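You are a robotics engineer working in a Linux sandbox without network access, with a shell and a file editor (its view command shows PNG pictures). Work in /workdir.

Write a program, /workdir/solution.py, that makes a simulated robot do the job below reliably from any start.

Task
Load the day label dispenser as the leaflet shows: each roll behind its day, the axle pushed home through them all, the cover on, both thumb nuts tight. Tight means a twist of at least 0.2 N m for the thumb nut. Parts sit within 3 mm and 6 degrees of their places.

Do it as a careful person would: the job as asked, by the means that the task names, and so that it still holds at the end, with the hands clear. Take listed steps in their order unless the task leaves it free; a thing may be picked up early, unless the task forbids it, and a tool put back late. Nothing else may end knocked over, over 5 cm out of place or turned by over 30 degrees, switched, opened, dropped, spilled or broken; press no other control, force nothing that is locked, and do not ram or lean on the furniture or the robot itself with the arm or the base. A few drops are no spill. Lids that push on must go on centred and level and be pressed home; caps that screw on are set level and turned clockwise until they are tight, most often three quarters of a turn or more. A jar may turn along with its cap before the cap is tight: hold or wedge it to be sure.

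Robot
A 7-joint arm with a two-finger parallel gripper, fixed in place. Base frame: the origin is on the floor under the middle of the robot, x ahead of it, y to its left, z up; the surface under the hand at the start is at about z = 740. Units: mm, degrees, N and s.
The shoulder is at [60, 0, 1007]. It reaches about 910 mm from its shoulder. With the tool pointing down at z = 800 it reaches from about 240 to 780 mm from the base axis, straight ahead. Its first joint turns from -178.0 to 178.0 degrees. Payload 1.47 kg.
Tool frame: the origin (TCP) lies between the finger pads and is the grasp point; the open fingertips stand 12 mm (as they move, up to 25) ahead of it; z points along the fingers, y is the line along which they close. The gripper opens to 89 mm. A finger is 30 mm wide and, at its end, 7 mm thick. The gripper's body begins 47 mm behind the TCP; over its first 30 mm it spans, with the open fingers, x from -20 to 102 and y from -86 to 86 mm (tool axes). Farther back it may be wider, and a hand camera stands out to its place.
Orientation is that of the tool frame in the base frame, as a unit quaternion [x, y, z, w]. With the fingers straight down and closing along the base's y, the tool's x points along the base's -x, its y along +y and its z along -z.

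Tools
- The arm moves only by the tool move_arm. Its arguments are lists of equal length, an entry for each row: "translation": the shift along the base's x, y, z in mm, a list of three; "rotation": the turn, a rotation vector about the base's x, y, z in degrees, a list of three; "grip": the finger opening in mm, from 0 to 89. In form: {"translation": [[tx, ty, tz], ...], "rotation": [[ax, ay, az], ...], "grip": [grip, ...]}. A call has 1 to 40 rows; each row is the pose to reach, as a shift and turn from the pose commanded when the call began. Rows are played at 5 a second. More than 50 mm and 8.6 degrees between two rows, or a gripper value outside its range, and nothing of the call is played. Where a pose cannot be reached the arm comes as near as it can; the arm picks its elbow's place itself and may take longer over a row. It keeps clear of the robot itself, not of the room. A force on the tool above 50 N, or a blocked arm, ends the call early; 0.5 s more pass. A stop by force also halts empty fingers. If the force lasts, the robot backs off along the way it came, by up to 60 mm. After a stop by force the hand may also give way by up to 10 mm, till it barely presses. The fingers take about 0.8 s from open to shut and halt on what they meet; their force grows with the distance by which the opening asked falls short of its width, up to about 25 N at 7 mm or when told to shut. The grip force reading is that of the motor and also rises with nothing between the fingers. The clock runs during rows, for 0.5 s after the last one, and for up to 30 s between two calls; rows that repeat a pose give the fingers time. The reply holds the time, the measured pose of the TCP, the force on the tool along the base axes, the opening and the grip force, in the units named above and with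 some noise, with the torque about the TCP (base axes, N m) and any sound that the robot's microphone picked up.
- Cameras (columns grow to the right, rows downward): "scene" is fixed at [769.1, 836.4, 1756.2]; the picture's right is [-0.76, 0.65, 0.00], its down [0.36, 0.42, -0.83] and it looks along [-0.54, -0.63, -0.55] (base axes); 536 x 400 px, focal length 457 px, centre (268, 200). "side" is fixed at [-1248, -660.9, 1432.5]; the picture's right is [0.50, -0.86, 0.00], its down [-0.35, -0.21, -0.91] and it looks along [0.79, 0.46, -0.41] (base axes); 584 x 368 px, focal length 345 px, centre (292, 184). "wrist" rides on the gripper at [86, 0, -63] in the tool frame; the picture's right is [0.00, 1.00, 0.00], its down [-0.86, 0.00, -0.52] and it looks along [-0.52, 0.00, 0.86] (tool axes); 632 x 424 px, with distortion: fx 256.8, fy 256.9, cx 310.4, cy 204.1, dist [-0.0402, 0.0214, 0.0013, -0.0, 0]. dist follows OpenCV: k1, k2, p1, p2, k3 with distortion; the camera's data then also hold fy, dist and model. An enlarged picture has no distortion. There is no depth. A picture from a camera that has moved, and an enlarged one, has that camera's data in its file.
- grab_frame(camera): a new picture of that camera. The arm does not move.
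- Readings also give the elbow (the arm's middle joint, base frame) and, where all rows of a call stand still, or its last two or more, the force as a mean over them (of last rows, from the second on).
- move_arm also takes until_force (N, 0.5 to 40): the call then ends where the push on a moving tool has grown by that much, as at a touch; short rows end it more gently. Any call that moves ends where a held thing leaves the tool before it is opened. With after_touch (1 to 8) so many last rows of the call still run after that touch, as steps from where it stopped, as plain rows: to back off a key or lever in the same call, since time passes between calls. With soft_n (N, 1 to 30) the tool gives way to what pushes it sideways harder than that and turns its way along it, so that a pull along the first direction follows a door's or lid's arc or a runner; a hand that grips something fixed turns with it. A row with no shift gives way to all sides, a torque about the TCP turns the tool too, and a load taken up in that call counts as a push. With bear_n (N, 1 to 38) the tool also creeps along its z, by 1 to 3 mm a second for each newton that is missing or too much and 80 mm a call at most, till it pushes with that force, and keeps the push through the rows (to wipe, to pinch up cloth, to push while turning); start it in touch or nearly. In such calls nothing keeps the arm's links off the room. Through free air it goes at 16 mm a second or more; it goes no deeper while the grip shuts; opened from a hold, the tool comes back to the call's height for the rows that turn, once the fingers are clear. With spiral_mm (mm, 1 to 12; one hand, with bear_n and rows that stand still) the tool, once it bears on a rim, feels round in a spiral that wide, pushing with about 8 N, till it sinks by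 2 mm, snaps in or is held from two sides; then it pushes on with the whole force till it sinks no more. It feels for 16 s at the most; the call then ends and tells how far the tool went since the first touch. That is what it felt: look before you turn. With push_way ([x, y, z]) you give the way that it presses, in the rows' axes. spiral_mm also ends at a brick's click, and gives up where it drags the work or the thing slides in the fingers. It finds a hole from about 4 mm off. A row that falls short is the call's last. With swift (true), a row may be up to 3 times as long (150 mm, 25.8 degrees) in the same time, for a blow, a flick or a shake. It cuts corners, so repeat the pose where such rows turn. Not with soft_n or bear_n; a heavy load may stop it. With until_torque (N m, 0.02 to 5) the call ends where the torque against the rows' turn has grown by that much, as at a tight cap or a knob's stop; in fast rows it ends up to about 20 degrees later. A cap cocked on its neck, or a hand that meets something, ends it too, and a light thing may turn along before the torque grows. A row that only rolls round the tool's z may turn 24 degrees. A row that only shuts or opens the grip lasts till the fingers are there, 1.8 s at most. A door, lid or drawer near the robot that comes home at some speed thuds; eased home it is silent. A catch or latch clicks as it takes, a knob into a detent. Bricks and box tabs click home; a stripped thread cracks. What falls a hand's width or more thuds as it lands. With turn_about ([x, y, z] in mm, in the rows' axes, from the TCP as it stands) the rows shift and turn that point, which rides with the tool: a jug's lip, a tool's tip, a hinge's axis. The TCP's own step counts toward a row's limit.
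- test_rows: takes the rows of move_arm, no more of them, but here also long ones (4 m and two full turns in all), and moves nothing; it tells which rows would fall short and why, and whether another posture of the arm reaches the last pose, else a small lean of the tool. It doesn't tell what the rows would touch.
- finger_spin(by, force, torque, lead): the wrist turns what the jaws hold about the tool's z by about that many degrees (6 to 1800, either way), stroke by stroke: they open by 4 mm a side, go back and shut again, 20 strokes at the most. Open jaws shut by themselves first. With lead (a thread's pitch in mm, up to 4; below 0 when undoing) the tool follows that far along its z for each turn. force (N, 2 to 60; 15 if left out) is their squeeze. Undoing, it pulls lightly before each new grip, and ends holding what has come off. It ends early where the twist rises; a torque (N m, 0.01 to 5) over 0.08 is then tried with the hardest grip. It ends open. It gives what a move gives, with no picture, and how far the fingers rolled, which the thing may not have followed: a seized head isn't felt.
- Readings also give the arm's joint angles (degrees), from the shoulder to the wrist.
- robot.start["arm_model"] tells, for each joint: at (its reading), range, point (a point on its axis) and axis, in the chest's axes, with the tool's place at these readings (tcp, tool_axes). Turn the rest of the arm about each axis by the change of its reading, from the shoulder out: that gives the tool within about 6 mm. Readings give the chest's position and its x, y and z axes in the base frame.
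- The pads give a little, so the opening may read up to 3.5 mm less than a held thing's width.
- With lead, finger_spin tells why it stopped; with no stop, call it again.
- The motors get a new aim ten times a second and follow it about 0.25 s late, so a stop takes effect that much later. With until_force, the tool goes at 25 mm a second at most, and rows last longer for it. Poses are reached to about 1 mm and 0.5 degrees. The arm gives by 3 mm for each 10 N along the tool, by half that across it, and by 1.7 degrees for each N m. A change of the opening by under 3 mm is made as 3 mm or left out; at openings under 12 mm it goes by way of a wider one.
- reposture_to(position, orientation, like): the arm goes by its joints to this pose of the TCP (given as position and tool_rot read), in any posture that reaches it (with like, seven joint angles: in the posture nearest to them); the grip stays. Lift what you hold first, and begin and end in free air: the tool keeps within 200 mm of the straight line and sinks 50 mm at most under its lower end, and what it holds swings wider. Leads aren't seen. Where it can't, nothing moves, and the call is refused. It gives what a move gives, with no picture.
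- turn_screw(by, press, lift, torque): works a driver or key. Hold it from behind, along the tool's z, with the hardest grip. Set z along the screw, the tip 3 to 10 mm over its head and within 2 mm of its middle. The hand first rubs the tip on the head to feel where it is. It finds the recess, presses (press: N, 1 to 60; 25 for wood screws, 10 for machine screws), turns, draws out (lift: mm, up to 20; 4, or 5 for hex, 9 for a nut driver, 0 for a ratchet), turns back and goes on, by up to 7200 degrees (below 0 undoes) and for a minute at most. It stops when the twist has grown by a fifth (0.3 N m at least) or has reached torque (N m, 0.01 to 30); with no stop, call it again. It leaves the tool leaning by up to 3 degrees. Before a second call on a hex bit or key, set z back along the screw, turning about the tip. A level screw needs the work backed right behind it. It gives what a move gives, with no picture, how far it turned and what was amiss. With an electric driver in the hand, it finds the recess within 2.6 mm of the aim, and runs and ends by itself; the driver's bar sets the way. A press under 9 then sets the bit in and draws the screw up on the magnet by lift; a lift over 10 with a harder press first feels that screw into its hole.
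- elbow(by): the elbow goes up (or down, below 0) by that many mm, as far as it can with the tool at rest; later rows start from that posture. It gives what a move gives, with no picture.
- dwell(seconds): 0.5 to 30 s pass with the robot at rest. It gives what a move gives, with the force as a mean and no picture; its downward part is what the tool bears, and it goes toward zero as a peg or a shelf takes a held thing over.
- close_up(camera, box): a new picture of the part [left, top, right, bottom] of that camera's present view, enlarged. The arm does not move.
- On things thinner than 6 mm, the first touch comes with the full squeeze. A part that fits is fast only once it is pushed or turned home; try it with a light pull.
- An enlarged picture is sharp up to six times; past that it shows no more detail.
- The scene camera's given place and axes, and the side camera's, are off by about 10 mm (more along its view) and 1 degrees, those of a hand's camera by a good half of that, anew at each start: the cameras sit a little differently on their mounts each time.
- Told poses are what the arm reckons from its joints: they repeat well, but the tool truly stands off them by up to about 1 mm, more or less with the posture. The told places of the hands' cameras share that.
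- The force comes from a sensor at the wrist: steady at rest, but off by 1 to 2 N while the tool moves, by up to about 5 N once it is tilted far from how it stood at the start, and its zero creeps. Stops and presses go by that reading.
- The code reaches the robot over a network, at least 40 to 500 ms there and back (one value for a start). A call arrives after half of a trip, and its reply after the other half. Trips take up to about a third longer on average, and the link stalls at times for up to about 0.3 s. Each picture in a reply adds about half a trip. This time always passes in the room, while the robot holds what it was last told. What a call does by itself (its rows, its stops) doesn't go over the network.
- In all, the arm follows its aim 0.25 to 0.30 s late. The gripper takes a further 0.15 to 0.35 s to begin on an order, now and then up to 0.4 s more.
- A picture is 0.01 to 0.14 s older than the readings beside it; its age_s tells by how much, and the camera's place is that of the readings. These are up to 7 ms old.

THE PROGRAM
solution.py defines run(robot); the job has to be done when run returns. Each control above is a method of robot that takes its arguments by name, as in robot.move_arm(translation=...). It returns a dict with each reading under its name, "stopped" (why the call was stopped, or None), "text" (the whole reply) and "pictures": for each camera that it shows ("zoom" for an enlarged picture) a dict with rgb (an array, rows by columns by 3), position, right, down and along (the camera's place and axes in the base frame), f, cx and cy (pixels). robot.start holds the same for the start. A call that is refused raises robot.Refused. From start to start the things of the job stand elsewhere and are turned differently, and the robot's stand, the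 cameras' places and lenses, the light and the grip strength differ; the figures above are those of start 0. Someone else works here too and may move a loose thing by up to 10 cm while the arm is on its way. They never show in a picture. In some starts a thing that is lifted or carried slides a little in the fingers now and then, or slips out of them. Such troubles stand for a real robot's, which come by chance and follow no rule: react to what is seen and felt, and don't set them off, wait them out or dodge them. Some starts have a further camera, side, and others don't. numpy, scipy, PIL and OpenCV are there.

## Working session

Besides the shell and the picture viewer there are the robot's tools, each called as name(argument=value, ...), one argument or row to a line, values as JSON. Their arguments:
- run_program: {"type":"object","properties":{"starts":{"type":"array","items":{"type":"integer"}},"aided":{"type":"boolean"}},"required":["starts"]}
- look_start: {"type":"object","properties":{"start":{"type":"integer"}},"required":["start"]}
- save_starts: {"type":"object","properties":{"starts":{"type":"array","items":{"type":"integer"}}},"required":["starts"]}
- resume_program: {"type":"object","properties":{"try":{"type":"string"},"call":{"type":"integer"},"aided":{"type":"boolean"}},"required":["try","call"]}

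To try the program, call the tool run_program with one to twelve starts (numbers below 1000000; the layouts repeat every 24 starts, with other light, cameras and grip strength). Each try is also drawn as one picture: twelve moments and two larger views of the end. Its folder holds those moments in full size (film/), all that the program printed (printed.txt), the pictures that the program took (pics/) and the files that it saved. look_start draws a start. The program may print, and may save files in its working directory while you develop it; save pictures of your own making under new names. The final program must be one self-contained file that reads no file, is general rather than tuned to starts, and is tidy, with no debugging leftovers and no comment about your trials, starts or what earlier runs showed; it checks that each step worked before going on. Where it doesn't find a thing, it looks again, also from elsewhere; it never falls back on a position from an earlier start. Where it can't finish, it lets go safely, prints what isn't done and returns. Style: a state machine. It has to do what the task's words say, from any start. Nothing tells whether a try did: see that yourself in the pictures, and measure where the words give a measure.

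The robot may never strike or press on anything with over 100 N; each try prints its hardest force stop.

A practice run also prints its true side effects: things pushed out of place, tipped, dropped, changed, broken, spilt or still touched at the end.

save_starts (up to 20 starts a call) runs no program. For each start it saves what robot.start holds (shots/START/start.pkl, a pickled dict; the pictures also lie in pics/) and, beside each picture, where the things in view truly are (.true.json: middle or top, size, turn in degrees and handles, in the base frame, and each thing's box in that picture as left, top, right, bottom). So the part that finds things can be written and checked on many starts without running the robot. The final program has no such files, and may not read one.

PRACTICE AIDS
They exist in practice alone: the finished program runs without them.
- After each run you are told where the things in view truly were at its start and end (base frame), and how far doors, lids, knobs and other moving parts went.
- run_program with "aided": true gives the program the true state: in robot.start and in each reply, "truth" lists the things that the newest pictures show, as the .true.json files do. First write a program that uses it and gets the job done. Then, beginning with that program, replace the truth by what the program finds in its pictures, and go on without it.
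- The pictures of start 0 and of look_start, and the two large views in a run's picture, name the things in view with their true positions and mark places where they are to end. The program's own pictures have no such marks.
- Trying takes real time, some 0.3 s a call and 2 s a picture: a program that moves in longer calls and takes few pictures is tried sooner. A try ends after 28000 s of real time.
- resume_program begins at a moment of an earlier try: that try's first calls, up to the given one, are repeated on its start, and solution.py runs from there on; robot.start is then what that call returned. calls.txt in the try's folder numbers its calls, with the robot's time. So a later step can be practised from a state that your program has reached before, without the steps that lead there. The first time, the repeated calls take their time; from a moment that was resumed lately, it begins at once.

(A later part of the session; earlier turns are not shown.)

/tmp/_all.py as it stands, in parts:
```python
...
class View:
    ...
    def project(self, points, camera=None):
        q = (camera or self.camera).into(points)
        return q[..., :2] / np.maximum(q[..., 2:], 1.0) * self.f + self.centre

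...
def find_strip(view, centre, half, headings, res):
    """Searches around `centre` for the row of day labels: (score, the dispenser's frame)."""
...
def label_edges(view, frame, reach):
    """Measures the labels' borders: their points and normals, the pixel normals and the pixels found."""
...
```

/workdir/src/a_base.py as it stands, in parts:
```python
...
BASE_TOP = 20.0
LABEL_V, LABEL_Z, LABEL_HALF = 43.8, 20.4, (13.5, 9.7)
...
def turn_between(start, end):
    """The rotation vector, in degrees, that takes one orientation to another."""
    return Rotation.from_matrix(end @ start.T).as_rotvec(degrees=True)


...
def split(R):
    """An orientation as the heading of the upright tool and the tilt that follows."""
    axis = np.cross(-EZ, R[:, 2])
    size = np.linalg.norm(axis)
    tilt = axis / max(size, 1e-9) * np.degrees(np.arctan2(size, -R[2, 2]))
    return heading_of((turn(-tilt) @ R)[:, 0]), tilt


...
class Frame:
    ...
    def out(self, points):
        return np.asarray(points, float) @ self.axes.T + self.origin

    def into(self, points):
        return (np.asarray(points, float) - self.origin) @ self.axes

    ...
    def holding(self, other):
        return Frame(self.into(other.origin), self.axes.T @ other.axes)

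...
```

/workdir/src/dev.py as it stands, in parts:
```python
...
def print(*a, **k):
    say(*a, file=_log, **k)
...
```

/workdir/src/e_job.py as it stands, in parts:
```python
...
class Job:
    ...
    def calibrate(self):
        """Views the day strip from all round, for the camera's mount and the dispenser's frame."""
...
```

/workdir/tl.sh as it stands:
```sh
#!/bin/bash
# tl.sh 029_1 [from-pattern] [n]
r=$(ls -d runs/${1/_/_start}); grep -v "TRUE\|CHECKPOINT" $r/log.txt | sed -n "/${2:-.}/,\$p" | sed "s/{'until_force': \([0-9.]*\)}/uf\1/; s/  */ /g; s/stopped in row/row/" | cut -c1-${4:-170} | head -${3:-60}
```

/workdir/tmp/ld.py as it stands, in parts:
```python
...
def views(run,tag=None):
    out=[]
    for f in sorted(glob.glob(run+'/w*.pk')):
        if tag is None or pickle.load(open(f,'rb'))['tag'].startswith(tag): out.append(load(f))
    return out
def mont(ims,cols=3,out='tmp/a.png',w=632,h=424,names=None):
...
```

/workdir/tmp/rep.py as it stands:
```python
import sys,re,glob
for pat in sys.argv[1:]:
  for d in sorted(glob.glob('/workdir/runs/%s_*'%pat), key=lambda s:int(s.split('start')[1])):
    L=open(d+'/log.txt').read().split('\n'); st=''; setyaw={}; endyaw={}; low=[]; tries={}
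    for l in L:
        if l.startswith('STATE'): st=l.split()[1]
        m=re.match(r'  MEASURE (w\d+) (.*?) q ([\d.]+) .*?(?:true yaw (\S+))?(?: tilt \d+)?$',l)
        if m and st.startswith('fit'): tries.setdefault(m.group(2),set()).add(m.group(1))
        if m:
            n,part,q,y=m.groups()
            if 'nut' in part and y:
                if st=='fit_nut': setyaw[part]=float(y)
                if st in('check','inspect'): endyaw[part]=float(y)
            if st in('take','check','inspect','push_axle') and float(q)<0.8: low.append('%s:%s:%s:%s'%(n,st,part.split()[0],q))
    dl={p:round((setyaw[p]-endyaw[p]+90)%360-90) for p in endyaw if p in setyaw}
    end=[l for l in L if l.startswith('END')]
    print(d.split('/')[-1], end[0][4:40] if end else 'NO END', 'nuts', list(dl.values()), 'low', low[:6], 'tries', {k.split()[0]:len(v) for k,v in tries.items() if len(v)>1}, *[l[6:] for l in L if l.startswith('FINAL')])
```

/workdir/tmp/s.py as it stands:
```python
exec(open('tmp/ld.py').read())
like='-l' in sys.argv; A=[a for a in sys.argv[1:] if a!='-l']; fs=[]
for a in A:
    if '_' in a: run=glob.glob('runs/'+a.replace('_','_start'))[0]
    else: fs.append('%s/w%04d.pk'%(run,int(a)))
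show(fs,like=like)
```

run_program(
  starts=[19,20,14,13,4,8],
  aided=true,
)

```text
start 19: the program ran to its end; ended at 1135 s after 504 calls; force stops 0; side effects: none; picture: runs/035_start19/film.png
truly, at the start (base frame, mm): blue label roll middle [457.0, 79.0, 770.0], turned -90.0 degrees; yellow label roll middle [541.0, -7.0, 770.0], turned -90.0 degrees; red label roll middle [401.0, 79.0, 770.0], turned -90.0 degrees; brown label roll middle [569.0, 79.0, 770.0], turned -90.0 degrees; green label roll middle [429.0, -7.0, 770.0], turned -90.0 degrees; orange label roll middle [513.0, 79.0, 770.0], turned -90.0 degrees; black label roll middle [485.0, -7.0, 770.0], turned -90.0 degrees; axle rod middle [710.0, 225.0, 748.0], turned -159.0 degrees; clear cover middle [775.0, -41.0, 755.0], turned -178.0 degrees; thumb nut middle [545.0, 208.0, 748.0], turned -157.0 degrees; thumb nut middle [456.0, 210.0, 748.0], turned -76.0 degrees
truly, at the end (base frame, mm): blue label roll middle [868.0, 46.0, 786.0], turned -90.0 degrees; yellow label roll middle [837.0, 46.0, 786.0], turned -90.0 degrees; red label roll middle [806.0, 46.0, 786.0], turned -90.0 degrees; brown label roll middle [776.0, 46.0, 786.0], turned -90.0 degrees; green label roll middle [744.0, 46.0, 786.0], turned -90.0 degrees; orange label roll middle [713.0, 46.0, 786.0], turned -90.0 degrees; black label roll middle [682.0, 46.0, 786.0], turned -90.0 degrees; axle rod middle [761.0, 44.0, 785.0], turned -180.0 degrees; clear cover middle [775.0, 44.0, 821.0], turned 180.0 degrees; thumb nut middle [658.0, 45.0, 832.0], turned 100.0 degrees; thumb nut middle [892.0, 45.0, 832.0], turned 169.0 degrees; day label leaflet middle [663.0, -234.0, 873.0],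 turned -177.0 degrees
T410 fit_nut the arm was stopped on its way: stopped in row 7: the held thing left 
end done calls 501 t 1130.8 []

start 20: the program ran to its end; ended at 1308 s after 492 calls; force stops 0; side effects: none; picture: runs/035_start20/film.png
truly, at the start (base frame, mm): blue label roll middle [457.0, 29.0, 770.0], turned -90.0 degrees; yellow label roll middle [541.0, -57.0, 770.0], turned -90.0 degrees; red label roll middle [401.0, 29.0, 770.0], turned -90.0 degrees; brown label roll middle [569.0, 29.0, 770.0], turned -90.0 degrees; green label roll middle [429.0, -57.0, 770.0], turned -90.0 degrees; orange label roll middle [513.0, 29.0, 770.0], turned -90.0 degrees; black label roll middle [485.0, -57.0, 770.0], turned -90.0 degrees; axle rod middle [805.0, 207.0, 750.0], turned -117.0 degrees; clear cover middle [741.0, -99.0, 755.0], turned 174.0 degrees; thumb nut middle [541.0, 146.0, 748.0], turned -178.0 degrees; thumb nut middle [540.0, 94.0, 748.0], turned 175.0 degrees; day label leaflet middle [671.0, -265.0, 873.0], turned 178.0 degrees
truly, at the end (base frame, mm): blue label roll middle [869.0, -4.0, 786.0], turned -90.0 degrees; yellow label roll middle [838.0, -4.0, 786.0], turned -90.0 degrees; red label roll middle [806.0, -4.0, 786.0], turned -90.0 degrees; brown label roll middle [776.0, -4.0, 786.0], turned -90.0 degrees; green label roll middle [745.0, -4.0, 786.0], turned -90.0 degrees; orange label roll middle [714.0, -4.0, 786.0], turned -90.0 degrees; black label roll middle [683.0, -4.0, 786.0], turned -90.0 degrees; axle rod middle [761.0, -5.0, 785.0], turned 180.0 degrees; clear cover middle [775.0, -5.0, 821.0], turned 180.0 degrees; thumb nut middle [658.0, -5.0, 832.0], turned 141.0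 degrees; thumb nut middle [892.0, -5.0, 832.0], turned 126.0 degrees; day label leaflet middle [671.0, -265.0, 873.0], turned 178.0 degrees
T397 take the fingers did not close on the SUN nut
end done calls 489 t 1303.3 []

start 14: the program ran to its end; ended at 296 s after 150 calls; force stops 0; side effects: dl mon is still touched; picture: runs/035_start14/film.png
truly, at the start (base frame, mm): blue label roll middle [457.0, 179.0, 770.0], turned -90.0 degrees; yellow label roll middle [541.0, 93.0, 770.0], turned -90.0 degrees; red label roll middle [401.0, 179.0, 770.0], turned -90.0 degrees; brown label roll middle [569.0, 179.0, 770.0], turned -90.0 degrees; green label roll middle [429.0, 93.0, 770.0], turned -90.0 degrees; orange label roll middle [513.0, 179.0, 770.0], turned -90.0 degrees; black label roll middle [485.0, 93.0, 770.0], turned -90.0 degrees; axle rod middle [843.0, 323.0, 748.0], turned -19.0 degrees; clear cover middle [719.0, 9.0, 753.0], turned 177.0 degrees; thumb nut middle [544.0, 255.0, 748.0], turned -178.0 degrees; thumb nut middle [492.0, 287.0, 748.0], turned 168.0 degrees; day label leaflet middle [610.0, -149.0, 873.0], turned 179.0 degrees
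truly, at the end (base frame, mm): blue label roll middle [869.0, 139.0, 872.0], turned -99.0 degrees; yellow label roll middle [541.0, 93.0, 770.0], turned -90.0 degrees; red label roll middle [401.0, 179.0, 770.0], turned -90.0 degrees; brown label roll middle [569.0, 179.0, 770.0], turned -90.0 degrees; green label roll middle [429.0, 93.0, 770.0], turned -90.0 degrees; orange label roll middle [513.0, 179.0, 770.0], turned -90.0 degrees; black label roll middle [485.0, 93.0, 770.0], turned -90.0 degrees; axle rod middle [843.0, 323.0, 748.0], turned -19.0 degrees; clear cover middle [719.0, 9.0, 753.0], turned 177.0 degrees; thumb nut middle [544.0, 255.0, 748.0], turned -178.0 degrees; thumb nut middle [492.0, 287.0, 748.0], turned 168.0 degrees; spacer sleeve middle [1140.0, 100.0, 752.0], turned 180.0 degrees; bearing ring middle [1140.0, 200.0, 745.0], turned 180.0 degrees; spindle nut middle [1140.0, 0.0, 749.0], turned 180.0 degrees; day label leaflet middle [610.0, -149.0, 873.0], turned 179.0 degrees
T44 fit_roll the blue roll is not seen in the fingers
T60 take the hand was stopped: stopped in row 4: the held thing left the tool; 
T76 fit_roll the blue roll is not seen in the fingers
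T94 fit_roll the blue roll is not seen in the fingers
T112 fit_roll the blue roll is not seen in the fingers
T130 fit_roll the blue roll is not seen in the fingers
T148 fit_roll the blue roll is not seen in the fingers
end fit_roll calls 149 t 295.4 ['blue roll', 'yellow roll', 'red roll', 'brown roll', 'green roll', 'orange roll', 'black roll', 'axle', 'cover', 'MON nut', 'SUN nut']

start 13: the program ran to its end; ended at 1115 s after 479 calls; force stops 0; side effects: none; picture: runs/035_start13/film.png
truly, at the start (base frame, mm): blue label roll middle [457.0, 129.0, 770.0], turned -90.0 degrees; yellow label roll middle [541.0, 43.0, 770.0], turned -90.0 degrees; red label roll middle [401.0, 129.0, 770.0], turned -90.0 degrees; brown label roll middle [569.0, 129.0, 770.0], turned -90.0 degrees; green label roll middle [429.0, 43.0, 770.0], turned -90.0 degrees; orange label roll middle [513.0, 129.0, 770.0], turned -90.0 degrees; black label roll middle [485.0, 43.0, 770.0], turned -90.0 degrees; axle rod middle [695.0, 288.0, 748.0], turned -130.0 degrees; clear cover middle [777.0, 9.0, 755.0], turned 177.0 degrees; thumb nut middle [569.0, 205.0, 748.0], turned 146.0 degrees; thumb nut middle [505.0, 269.0, 748.0], turned -157.0 degrees; day label leaflet middle [650.0, -181.0, 873.0], turned -174.0 degrees
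truly, at the end (base frame, mm): blue label roll middle [868.0, 96.0, 786.0], turned -90.0 degrees; yellow label roll middle [838.0, 96.0, 786.0], turned -90.0 degrees; red label roll middle [807.0, 96.0, 786.0], turned -90.0 degrees; brown label roll middle [776.0, 96.0, 786.0], turned -90.0 degrees; green label roll middle [744.0, 96.0, 786.0], turned -90.0 degrees; orange label roll middle [713.0, 96.0, 786.0], turned -90.0 degrees; black label roll middle [682.0, 96.0, 786.0], turned -90.0 degrees; axle rod middle [761.0, 94.0, 785.0], turned 180.0 degrees; clear cover middle [775.0, 95.0, 821.0], turned -180.0 degrees; thumb nut middle [658.0, 95.0, 832.0], turned 103.0 degrees; thumb nut middle [892.0, 95.0, 832.0], turned 145.0 degrees; day label leaflet middle [650.0, -181.0, 873.0], turned -174.0 degrees
T219 take the fingers did not close on the MON nut
end done calls 476 t 1109.5 []

start 4: the program ran to its end; ended at 1180 s after 459 calls; force stops 0; side effects: none; picture: runs/035_start4/film.png
truly, at the start (base frame, mm): blue label roll middle [570.0, -243.0, 770.0], turned 0.0 degrees; yellow label roll middle [656.0, -159.0, 770.0], turned 0.0 degrees; red label roll middle [570.0, -299.0, 770.0], turned 0.0 degrees; brown label roll middle [570.0, -131.0, 770.0], turned 0.0 degrees; green label roll middle [656.0, -271.0, 770.0], turned 0.0 degrees; orange label roll middle [570.0, -187.0, 770.0], turned 0.0 degrees; black label roll middle [656.0, -215.0, 770.0], turned 0.0 degrees; axle rod middle [504.0, 65.0, 757.0], turned -90.0 degrees; clear cover middle [700.0, 147.0, 755.0], turned -85.0 degrees; thumb nut middle [411.0, -29.0, 748.0], turned -139.0 degrees; thumb nut middle [452.0, -136.0, 748.0], turned 109.0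 degrees
truly, at the end (base frame, mm): blue label roll middle [604.0, 168.0, 786.0], turned 0.0 degrees; yellow label roll middle [603.0, 137.0, 786.0], turned 0.0 degrees; red label roll middle [603.0, 107.0, 786.0], turned 0.0 degrees; brown label roll middle [605.0, 75.0, 786.0], turned 0.0 degrees; green label roll middle [603.0, 44.0, 786.0], turned 0.0 degrees; orange label roll middle [603.0, 13.0, 786.0], turned 0.0 degrees; black label roll middle [603.0, -18.0, 786.0], turned 0.0 degrees; axle rod middle [605.0, 62.0, 785.0], turned -90.0 degrees; clear cover middle [605.0, 75.0, 821.0], turned -90.0 degrees; thumb nut middle [605.0, 192.0, 832.0], turned -149.0 degrees; thumb nut middle [605.0, -42.0, 832.0], turned 71.0 degrees; day label leaflet middle [876.0, -80.0, 873.0], turned -85.0 degrees
T94 fit_roll the brown roll is not seen in the fingers
T181 take the axle cannot be reached where it lies
T363 take the fingers did not close on the SUN nut
end done calls 456 t 1176.2 []

start 8: the program ran to its end; ended at 1011 s after 408 calls; force stops 0; side effects: none; picture: runs/035_start8/film.png
truly, at the start (base frame, mm): blue label roll middle [570.0, -243.0, 770.0], turned 0.0 degrees; yellow label roll middle [656.0, -159.0, 770.0], turned 0.0 degrees; red label roll middle [570.0, -299.0, 770.0], turned 0.0 degrees; brown label roll middle [570.0, -131.0, 770.0], turned 0.0 degrees; green label roll middle [656.0, -271.0, 770.0], turned 0.0 degrees; orange label roll middle [570.0, -187.0, 770.0], turned 0.0 degrees; black label roll middle [656.0, -215.0, 770.0], turned 0.0 degrees; axle rod middle [478.0, 30.0, 749.0], turned -117.0 degrees; clear cover middle [727.0, 74.0, 755.0], turned -91.0 degrees; thumb nut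 middle [477.0, -153.0, 748.0], turned -107.0 degrees; thumb nut middle [415.0, -253.0, 748.0], turned -109.0 degrees
truly, at the end (base frame, mm): blue label roll middle [604.0, 169.0, 786.0], turned 0.0 degrees; yellow label roll middle [603.0, 137.0, 786.0], turned 0.0 degrees; red label roll middle [603.0, 106.0, 786.0], turned 0.0 degrees; brown label roll middle [603.0, 75.0, 786.0], turned 0.0 degrees; green label roll middle [603.0, 43.0, 786.0], turned 0.0 degrees; orange label roll middle [603.0, 12.0, 786.0], turned 0.0 degrees; black label roll middle [604.0, -18.0, 786.0], turned 0.0 degrees; axle rod middle [606.0, 62.0, 785.0], turned -90.0 degrees; clear cover middle [605.0, 76.0, 821.0], turned -90.0 degrees; thumb nut middle [605.0, -42.0, 832.0], turned -128.0 degrees; thumb nut middle [605.0, 192.0, 832.0], turned -90.0 degrees; day label leaflet middle [893.0, -4.0, 873.0], turned -85.0 degrees
end done calls 404 t 1007.1 []
```

```bash
cd /workdir; python3 tmp/rep.py 035
```

```text
035_start4 done calls 456 t 1176.2 [] nuts [34, 47] low ['w0180:inspect:black:0.79', 'w0198:inspect:black:0.77', 'w0236:push_axle:axle:0.78'] tries {'brown': 2} rolls [1.  2.2 0. ] axle [-0.5  0.  -1. ] cover [-0.  0.  0.]
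035_start8 done calls 404 t 1007.1 [] nuts [36, 36] low [] tries {} rolls [1. 2. 0.] axle [-0.5 -1.  -1. ] cover [ 1. -0.  0.]
035_start13 done calls 476 t 1109.5 [] nuts [34, 34] low ['w0211:check:cover:0.66'] tries {} rolls [1.  1.2 0. ] axle [-1.5 -1.  -1. ] cover [0. 0. 0.]
035_start14 fit_roll calls 149 t 295.4 ['blue ro nuts [] low [] tries {'blue': 6}
035_start19 done calls 501 t 1130.8 [] nuts [37, 30] low ['w0148:check:black:0.77', 'w0162:inspect:black:0.78'] tries {} rolls [1. 1. 0.] axle [-1.5 -1.  -1. ] cover [ 0. -1.  0.]
035_start20 done calls 489 t 1303.3 [] nuts [39, 35] low ['w0207:check:cover:0.74'] tries {} rolls [1. 1. 0.] axle [-1.5 -0.  -1. ] cover [0. 0. 0.]
```

```bash
cd /workdir && ./tl.sh 035_14 "STATE take blue" 36 175 | grep -v "STATE\|Setback"; python3 tmp/s.py 035_14 38 44 76 035_4 94 >/dev/null
```

```text
 [37 t=65.3] 23 p=[-364.6 41.5 114.2] F=[ 0.1 0.1 -0.3] M=[0.02 0. 0.02] w=81.8 gf=0.1 
 MEASURE w0038 blue roll q 1.00 [-318.7 34.5 31.4] moved [-1. -6.6 1.3] [-0. 0. 0.1] h 0.1 z 0.2 err [-4.2 -3.5 0.1] true yaw -89.6 tilt 90
 MEASURE w0038 blue roll q 0.97 [-318.8 34.4 30. ] moved [-0. -0. 0.] [-0. 0. 0.] h 0.1 z 0.1 err [-4.3 -3.6 -1.2] true yaw -89.6 tilt 90
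 [39 t=67.6] 4 p=[-357.4 34.4 96.1] F=[ 0.1 0. -0. ] M=[ 0.01 -0.01 0.01] w=64.0 gf=0.0 
 [40 t=71.1] 14 uf5.0 p=[-334.5 34.1 45.9] F=[ 0.1 -0.3 0.2] M=[0.04 0. 0.02] w=64.0 gf=0.1 
 [41 t=73.2] 4 p=[-334.4 34.4 46.3] F=[-0. -0. 0.7] M=[ 0.03 -0.06 0.03] w=51.5 gf=27.0 
 [42 t=76.3] 6 uf15.0 p=[-334.6 34.3 105.5] F=[-0.1 0.1 -0.6] M=[-0.01 -0.03 -0.01] w=51.5 gf=27.2 
 [43 t=80.2] 16 p=[ 77.6 0.2 145.3] F=[ 0.3 -0.1 -0.5] M=[0.03 0.04 0.01] w=51.5 gf=26.9 
 MEASURE w0044 blue roll q 0.39 [ 94.2 -1.6 129. ] moved [ 0.5 -1.8 -0.7] [-0. 0.2 -0. ] h -0.0 z -0.2 err [-3.6 -2.3 -2.2] true yaw -104.6 tilt 89
 MEASURE w0044 blue roll q 0.61 [ 96.1 -0.9 134. ] moved [ 2.4 -1.1 4.3] [-0. 3.9 -0. ] h 0.0 z -3.9 err [-1.7 -1.6 2.7] true yaw -104.6 tilt 89
TROUBLE fit_roll blue roll the blue roll is not seen in the fingers
 [46 t=82.2] 3 p=[ 77.6 0.3 145.5] F=[ 0.2 -0.1 -0.4] M=[0.03 0.02 0.01] w=51.5 gf=27.7 
 [47 t=85.2] 8 uf10.0 p=[ 77.2 0.7 204.6] F=[ 0.2 -0.1 -0.5] M=[0.03 0.01 0.01] w=51.5 gf=27.1 
 [48 t=89.2] 16 p=[-335.3 34.7 105.1] F=[ 0.3 0.1 -0.7] M=[0.01 0.01 0.01] w=51.5 gf=26.9 
 [49 t=91.9] 10 uf3.0 p=[-334.2 34.7 57.7] F=[ 0.1 -0.1 -0.6] M=[ 0.02 -0.01 0.01] w=51.5 gf=27.2 
 [50 t=94.5] 11 uf3.0 p=[-334.8 34.5 47. ] F=[ 0.1 -0.1 0.2] M=[ 0.02 -0.03 0.01] w=51.5 gf=26.8 row 10: TOUCH 
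 [51 t=95.9] 6 uf3.0 p=[-334.7 34.6 47. ] F=[ 0. -0.1 0.6] M=[ 0.01 -0.02 0.01] w=51.5 gf=26.8 row 4: TOUCH 
 [52 t=97.8] 4 p=[-334.7 34.6 47. ] F=[ 0. -0.1 0.1] M=[ 0.02 -0.01 0.02] w=63.7 gf=0.1 
 [53 t=100.9] 6 uf10.0 p=[-335.4 34.8 106.5] F=[ 0. -0.1 -0.3] M=[ 0.02 -0.02 0.01] w=63.7 gf=0.1 
 [54 t=101.8] 1 p=[-335.2 34.9 106.6] F=[ 0. -0.1 -0.2] M=[ 0.02 -0.02 0.02] w=63.7 gf=0.0 
 [55 t=103.8] 5 p=[-365.5 34.6 115.7] F=[ 0.3 0.1 -0.4] M=[0.02 0. 0.02] w=81.5 gf=0.0 
 MEASURE w0056 blue roll q 0.97 [-318.9 32.3 31. ] moved [-0.4 -2.3 -0.4] [-0. 0. 1.1] h 1.1 z 0.2 err [-4.4 -3.7 -0.2] true yaw -88.6 tilt 90
 MEASURE w0056 blue roll q 0.94 [-319. 32.3 30. ] moved [-0. -0. 0.] [-0. 0. 0.] h 1.2 z 0.2 err [-4.5 -3.8 -1.2] true yaw -88.6 tilt 90
 [57 t=106.1] 4 p=[-357.5 32.2 95.8] F=[ 0.1 -0. -0.4] M=[ 0.02 -0.02 0.02] w=63.7 gf=0.0 
 [58 t=109.6] 14 uf5.0 p=[-334.9 32. 45.4] F=[-0.3 -0.3 0. ] M=[ 0.06 -0.07 0.03] w=63.7 gf=0.1 
 [59 t=112.3] 4 p=[-334.7 32.4 45.9] F=[-0.4 1.5 0.7] M=[0.08 0. 0.04] w=51.5 gf=27.5 
 [60 t=114.0] 6 uf15.0 p=[-335.8 32.2 76. ] F=[-1. 0.3 1.9] M=[ 0.03 -0.05 0.01] w=23.8 gf=1.9 row 4: the held thing left the tool 
TROUBLE take blue roll the hand was stopped: row 4: the held thing left the tool; the commanded pose is now the measured one
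```

View /workdir/tmp/a.png

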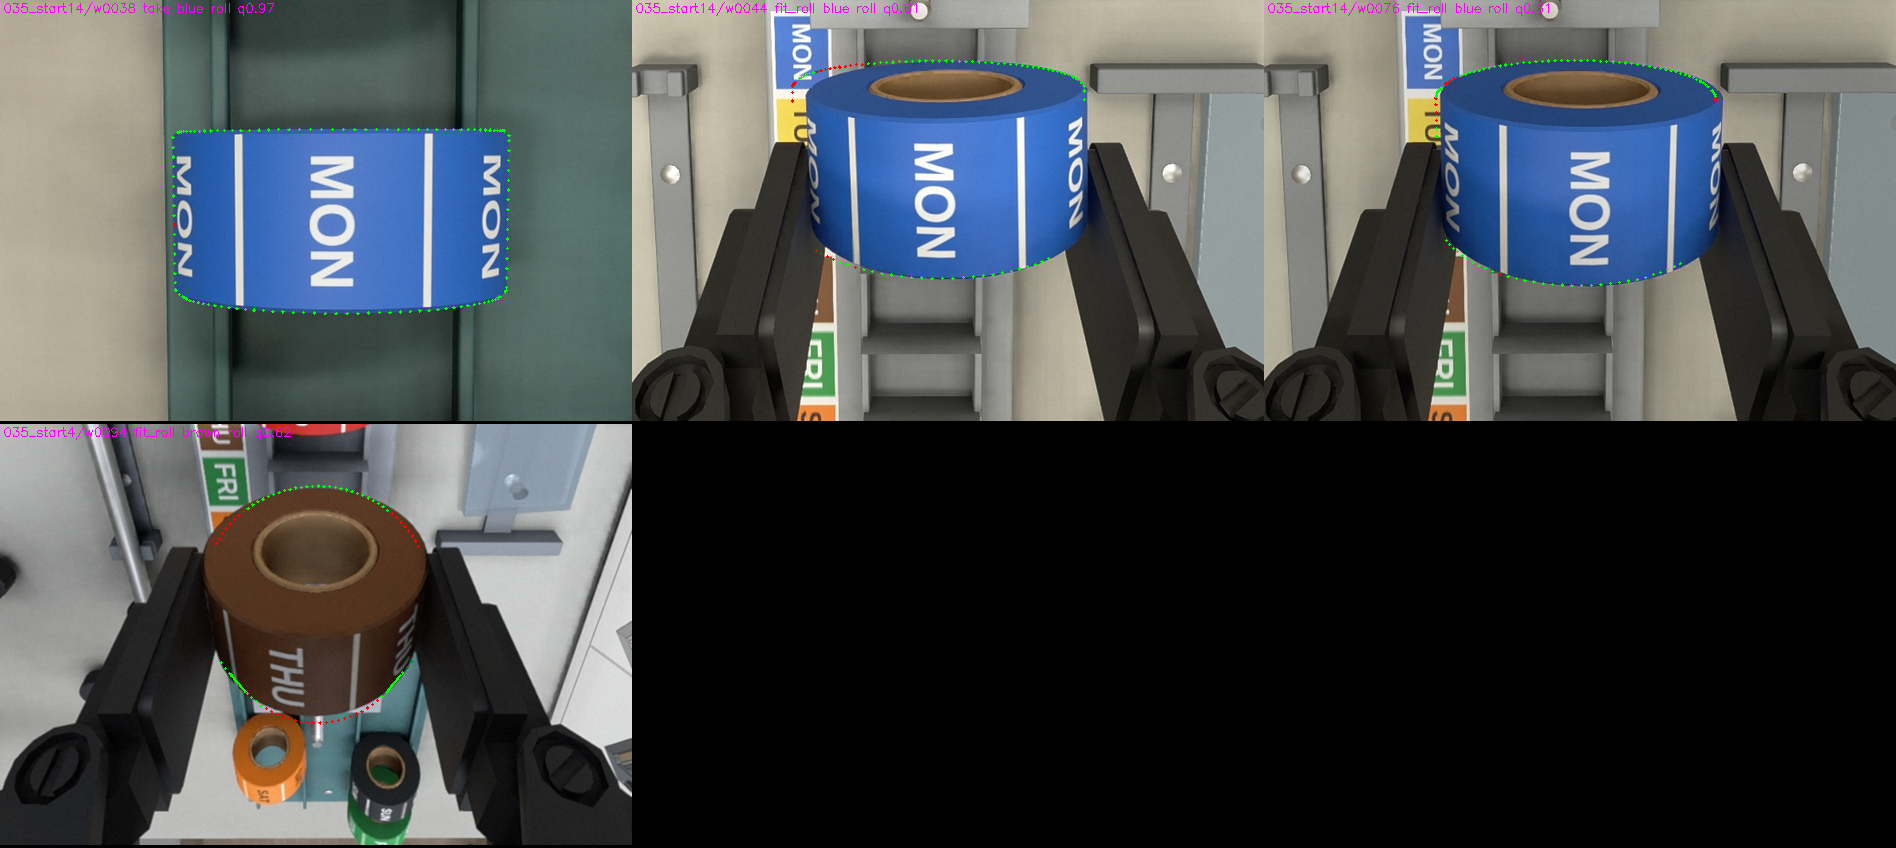

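```bash
cd /workdir && grep -H "^frame" runs/03[35]*/log.txt | cut -c6-90; grep "MEASURE" runs/035_start14/log.txt | sed -n 1,14p | cut -c3-150; grep TRUE runs/035_start14/log.txt | head -12 | cut -c1-120; ./tl.sh 035_4 "STATE take brown" 14 175 | grep -v "STATE\|Setback"
```

```text
033_start0/log.txt:frame [ 0.24 -1.12 -1.01] 0.04565139627686676
033_start19/log.txt:frame [ 0.28  0.69 -0.04] 0.0006475694924858999
033_start2/log.txt:frame [-0.36 -0.69 -0.63] -0.4865862947833648
033_start6/log.txt:frame [0.61 0.15 0.15] -0.13832359503334146
035_start13/log.txt:frame [0.86 0.5  0.24] -0.10583662389140613
035_start14/log.txt:frame [-3.77 -5.11 -1.26] -0.37425838383748555
035_start19/log.txt:frame [ 0.29  0.75 -0.22] -0.007404245143874277
035_start20/log.txt:frame [-0.15  2.54 -0.43] -0.02323144245499975
035_start4/log.txt:frame [-0.77  0.16  0.24] 0.10874758670274787
035_start8/log.txt:frame [0.61 0.46 0.09] 0.03239634644921807
MEASURE w0025 blue roll q 0.97 [-317.7   41.1   30.1] moved [0.9 1.1 0.1] [ 0.  -0.2  0. ] h 0.0 z 0.2 err [-3.2  3.  -1.2] true yaw -89.6 tilt 90
MEASURE w0026 yellow roll q 1.00 [-233.5  -45.    30.1] moved [ 0.6 -0.4  0.1] [ 0.   0.4 -0.1] h -0.1 z -0.4 err [-3.6  2.4 -1.1] true yaw -89.6 ti
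MEASURE w0027 red roll q 1.00 [-373.9   41.    30.1] moved [0.9 0.1 0.1] [ 0.  -0.1  0. ] h 0.0 z 0.1 err [-3.4  3.3 -1.2] true yaw -89.6 tilt 90
MEASURE w0028 brown roll q 0.97 [-205.7   41.    30. ] moved [ 0.5  0.1 -0. ] [ 0.   0.1 -0.1] h -0.1 z -0.1 err [-3.2  2.2 -1.3] true yaw -89.6 til
MEASURE w0029 green roll q 0.99 [-345.8  -45.1   30.1] moved [ 0.7 -0.7  0.1] [ 0.  -0.1  0.1] h 0.1 z 0.1 err [-3.9  3.1 -1.2] true yaw -89.6 tilt 
MEASURE w0030 orange roll q 1.00 [-261.6   41.    30.1] moved [0.6 0.3 0.1] [-0.   0.4  0.1] h 0.1 z -0.4 err [-3.1  2.6 -1.2] true yaw -89.6 tilt 9
MEASURE w0031 black roll q 1.00 [-289.6  -45.2   30. ] moved [-0.2 -1.5  0. ] [ 0.  -0.1  0.1] h 0.1 z 0.1 err [-3.6  2.6 -1.3] true yaw -89.6 tilt 
MEASURE w0032 axle q 0.93 [ 67.9 184.1   8.3] moved [8.  5.6 0.1] [ 0.  -0.  -1.9] h 161.6 z -1.3 err [-2.7 -0.5 -0.9] true yaw -18.6 tilt 1
MEASURE w0033 cover q 0.99 [ -55.5 -129.5   14.5] moved [-2.  -0.7 -0.5] [ 0.1  4.5 -0.8] h -2.8 z -4.5 err [-4.1  0.7  0.3] true yaw 177.4 tilt 5
MEASURE w0034 MON nut q 1.00 [-282.6  148.6    8. ] moved [0.2 0.9 0. ] [-0. -0.  0.] h 106.3 z 90.0 err [-2.4  2.3 -1.2] true yaw 168.4 tilt 0
MEASURE w0035 SUN nut q 1.00 [-231.3  116.4    8. ] moved [1.8 0.5 0. ] [-0.  0.  0.] h 14.7 z 90.0 err [-3.4  1.8 -1.2] true yaw -177.6 tilt 0
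MEASURE w0038 blue roll q 1.00 [-318.7   34.5   31.4] moved [-1.  -6.6  1.3] [-0.   0.   0.1] h 0.1 z 0.2 err [-4.2 -3.5  0.1] true yaw -89.6 tilt 9
MEASURE w0038 blue roll q 0.97 [-318.8   34.4   30. ] moved [-0. -0.  0.] [-0.  0.  0.] h 0.1 z 0.1 err [-4.3 -3.6 -1.2] true yaw -89.6 tilt 90
MEASURE w0044 blue roll q 0.39 [ 94.2  -1.6 129. ] moved [ 0.5 -1.8 -0.7] [-0.   0.2 -0. ] h -0.0 z -0.2 err [-3.6 -2.3 -2.2] true yaw -104.6 tilt 8
   TRUE blue label roll [ 97.8   0.8 131.3] yaw -104.6 tilt 89 [841.0, 898.0]  
   TRUE yellow label roll [-229.9  -47.4   31.3] yaw -89.6 tilt 90 [742.0, 798.0]  
   TRUE red label roll [-370.5   37.7   31.3] yaw -89.6 tilt 90 [742.0, 798.0]  
   TRUE brown label roll [-202.5   38.8   31.3] yaw -89.6 tilt 90 [742.0, 798.0]  
   TRUE green label roll [-341.9  -48.1   31.3] yaw -89.6 tilt 90 [742.0, 798.0]  
   TRUE orange label roll [-258.5   38.4   31.3] yaw -89.6 tilt 90 [742.0, 798.0]  
   TRUE black label roll [-285.9  -47.8   31.3] yaw -89.6 tilt 90 [742.0, 798.0]  
   TRUE axle rod [ 70.6 184.6   9.3] yaw -18.6 tilt 1 [734.0, 762.0] pitch 1.3 
   TRUE clear cover [ -51.4 -130.2   14.3] yaw 177.4 tilt 5 [740.0, 767.0]  
   TRUE thumb nut [-228.   114.6    9.3] yaw -177.6 tilt 0 [740.0, 756.0]  
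   TRUE thumb nut [-280.2  146.3    9.3] yaw 168.4 tilt 0 [740.0, 756.0]  
   TRUE spacer sleeve [369.  -36.5  13.3] yaw -179.6 tilt 0 [740.0, 764.0]  
 [87 t=200.5] 9 p=[-205.9 36. 116.7] F=[-0.3 -0.4 -0.5] M=[ 0.09 -0.01 0.02] w=81.5 gf=0.1 
 MEASURE w0088 brown roll q 0.92 [-206.1 34.9 30.3] moved [ 0.1 -0.3 0.3] [ 0. -0. -0.2] h -0.1 z 0.1 err [-1. -0.3 0.5] true yaw -90.1 tilt 90
 MEASURE w0088 brown roll q 0.92 [-206.3 34.9 30. ] moved [ 0. -0. 0.] [ 0. -0. -0.] h -0.1 z 0.1 err [-1.1 -0.3 0.3] true yaw -90.1 tilt 90
 [89 t=202.9] 4 p=[-205.8 35.3 96.5] F=[-0.1 -0.3 -0.4] M=[ 0.04 -0.01 0.02] w=63.6 gf=0.0 
 [90 t=206.5] 14 uf5.0 p=[-205.8 35. 41.4] F=[-0.1 -0.3 -0.2] M=[0.05 0.01 0.01] w=63.6 gf=0.1 
 [91 t=208.5] 4 p=[-205.8 34.9 41.5] F=[-0.1 -0.4 -0.2] M=[ 0.01 -0.01 0.02] w=51.5 gf=27.7 
 [92 t=211.7] 6 uf15.0 p=[-206.5 35.4 101.5] F=[ 0. 0. -0.9] M=[0.01 0.02 0. ] w=50.7 gf=7.9 
 [93 t=214.7] 11 p=[ 0.6 -0.2 141.8] F=[-0.2 -0.4 -0.7] M=[ 0.01 -0.02 0.02] w=50.7 gf=26.8 
 MEASURE w0094 brown roll q 0.35 [ 5.2 0.1 127.4] moved [ 4.6 0.2 -3. ] [-0. -0.1 -0. ] h -0.0 z 0.2 err [3.4 0.2 9.6] true yaw -95.1 tilt 89
 MEASURE w0094 brown roll q 0.62 [ -2.9 -0.1 119.4] moved [ -3.5 0.1 -11. ] [ -0. -24.1 0. ] h 0.0 z 24.2 err [-4.7 0. 1.6] true yaw -95.1 tilt 89
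TROUBLE fit_roll brown roll the brown roll is not seen in the fingers
```

```bash
cd /workdir && cat > tmp/t12.py <<'EOF'
exec(open('tmp/ld.py').read())
def cal_views(run):
    V=views(run,'calibrate'); fr=V[0].D; strip=np.array([0.0,LABEL_V,BASE_TOP]); vs=[];gs=[]
    for v in V:
        score,guess=find_strip(v,fr.out(strip*[1,1,0]),125.0,fr.heading+np.arange(-3,3.1,0.5),1.0)
        v.score=score
        if score>0.2 and np.linalg.norm(guess.origin-fr.origin)<25: vs.append(v); gs.append(guess)
    return V,vs,gs
if __name__=='__main__':
  for run in sys.argv[1:]:
    V,vs,gs=cal_views('runs/'+run)
    mount,frame,err,count=calibrate(vs,gs)
    print(run,len(vs),'mount',mount.origin,turn_between(np.eye(3),mount.axes),'err %.3f'%err,count,frame.origin)
    for v in vs:
        t=frame.holding(v.tool); h,tilt=split(t.axes); e=label_edges(v,frame,1.0)
        r=((v.project(frame.out(e[0]))-e[3])*e[2]).sum(1)
        print('   ',v.file[-7:-3],'score %.2f'%v.score,'cam',frame.into(v.camera.origin).round(0),'h %.0f'%h,'tilt',tilt.round(0),len(r),'res %.2f'%np.median(np.abs(r)))
    mont(V,cols=4,w=474,h=318)
EOF
python3 tmp/t12.py 035_start20 035_start14
```

```text
035_start20 8 mount [3.35 0.98 4.86] [-0.3  -0.61  0.67] err 0.047 1100 [774.85  -3.46 739.57]
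    0006 score 0.83 cam [-16.  78. 244.] h 0 tilt [ -8. -30.   0.] 140 res 0.29
    0008 score 0.83 cam [-133.   16.  316.] h 58 tilt [ 16. -32.   0.] 138 res 0.08
    0010 score 0.84 cam [-70. 161. 176.] h 123 tilt [-8. -6.  0.] 134 res 0.07
    0012 score 0.84 cam [  4.  42. 236.] h 78 tilt [20. -4.  0.] 140 res 0.10
    0014 score 0.82 cam [ -2. -11. 331.] h 4 tilt [10. -9.  0.] 131 res 0.11
    0016 score 0.83 cam [-40. 102. 215.] h -56 tilt [-33. -22.   0.] 137 res 0.18
    0018 score 0.83 cam [-79. 125. 294.] h -94 tilt [-42. -14.   0.] 140 res 0.21
    0020 score 0.83 cam [-37.  23. 232.] h -85 tilt [ -9. -11.   0.] 140 res 0.06
035_start14 8 mount [-2.32 -2.02 -4.93] [0.57 0.18 0.15] err 0.069 537 [771.23 138.88 738.71]
    0007 score 0.83 cam [ 13.  49. 255.] h 15 tilt [  5. -19.   0.] 127 res 0.20
    0009 score 0.82 cam [-130.   41.  335.] h 71 tilt [ 13. -25.   0.] 33 res 1.05
    0011 score 0.42 cam [-87. 162. 182.] h 120 tilt [-9. -5.  0.] 69 res 0.19
    0013 score 0.82 cam [-16.  38. 247.] h 90 tilt [20. -0.  0.] 69 res 0.09
    0015 score 0.78 cam [  0. -12. 341.] h 16 tilt [12. -7.  0.] 130 res 0.11
    0017 score 0.82 cam [-59.  89. 225.] h -45 tilt [-28. -28.   0.] 26 res 0.70
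    0019 score 0.81 cam [-104.  100.  306.] h -83 tilt [-38. -22.   0.] 42 res 0.42
    0021 score 0.83 cam [-40.   4. 241.] h -74 tilt [ -7. -12.   0.] 50 res 0.11
```

View /workdir/tmp/a.png

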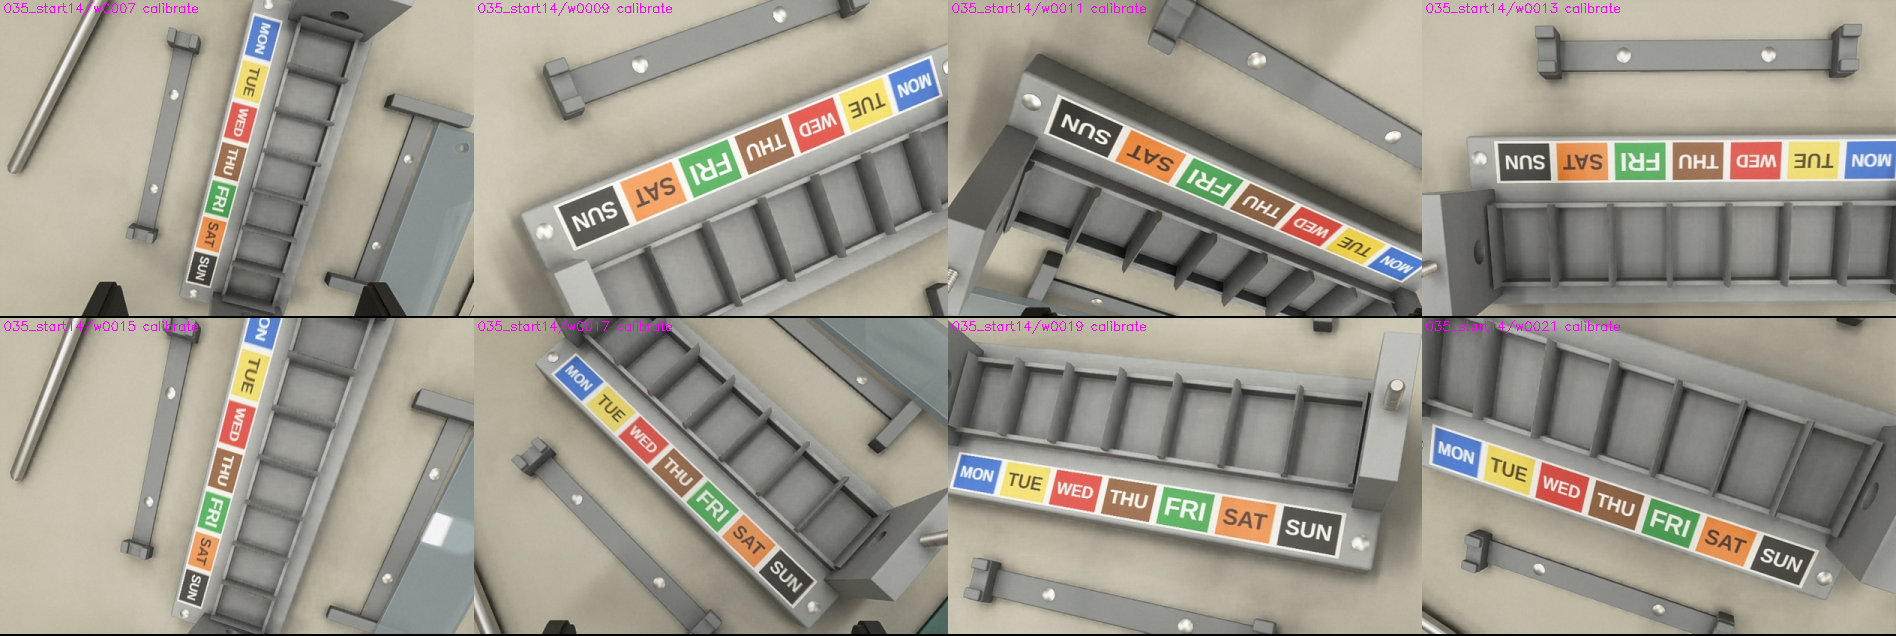

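```bash
cd /workdir && cat > tmp/t13.py <<'EOF'
__name__='x'
exec(open('tmp/t12.py').read())
V,vs,gs=cal_views('runs/035_start14')
_ls=least_squares
def least_squares(f,x,**k):
    r=_ls(f,x,**k); print('  nfev',r.nfev,r.status,'cost %.0f'%r.cost,len(r.fun),r.x[:11]); return r
for v,g in zip(vs,gs):
    e=label_edges(v,g,3.0); r=((v.project(g.out(e[0]))-e[3])*e[2]).sum(1)
    print(g.origin,'%.1f'%g.heading,len(r),np.percentile(r,[5,25,50,75,95]))
calibrate(vs,gs)
EOF
python3 tmp/t13.py
```

```text
[764.7 137.  740. ] 0.0 115 [-2.31 -0.52 -0.26  0.22  2.41]
[772.7 131.  740. ] 0.0 134 [-2.31 -0.6  -0.11  0.56  2.57]
[780.7 136.  740. ] 0.0 65 [-3.13 -0.2   0.06  0.34  0.62]
[777.7 134.  740. ] 0.0 124 [-2.14 -0.76 -0.17  0.48  1.56]
[760.32 136.   740.  ] -0.5 79 [-2.72 -0.49 -0.14  0.3   2.62]
[763.7 147.  740. ] 0.0 109 [-1.83 -0.5  -0.34 -0.18  1.96]
[767.7 152.  740. ] 0.0 123 [-1.68 -0.49 -0.12  0.02  2.62]
[766.7 151.  740. ] 0.0 129 [-2.37 -0.35 -0.14  0.14  1.91]
  nfev 25 0 cost 1403 909 [-0.8  -2.35 -5.17  0.6  -0.16  0.21  5.99  2.12 -0.92 -0.47  0.06]
  nfev 25 0 cost 293 678 [-1.5  -2.24 -4.84  0.57 -0.06  0.38  6.38  1.9  -1.49 -0.64  0.06]
  nfev 8 2 cost 163 568 [-2.32 -2.02 -4.93  0.57  0.18  0.15  6.53  1.88 -1.29 -0.36  0.05]
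```

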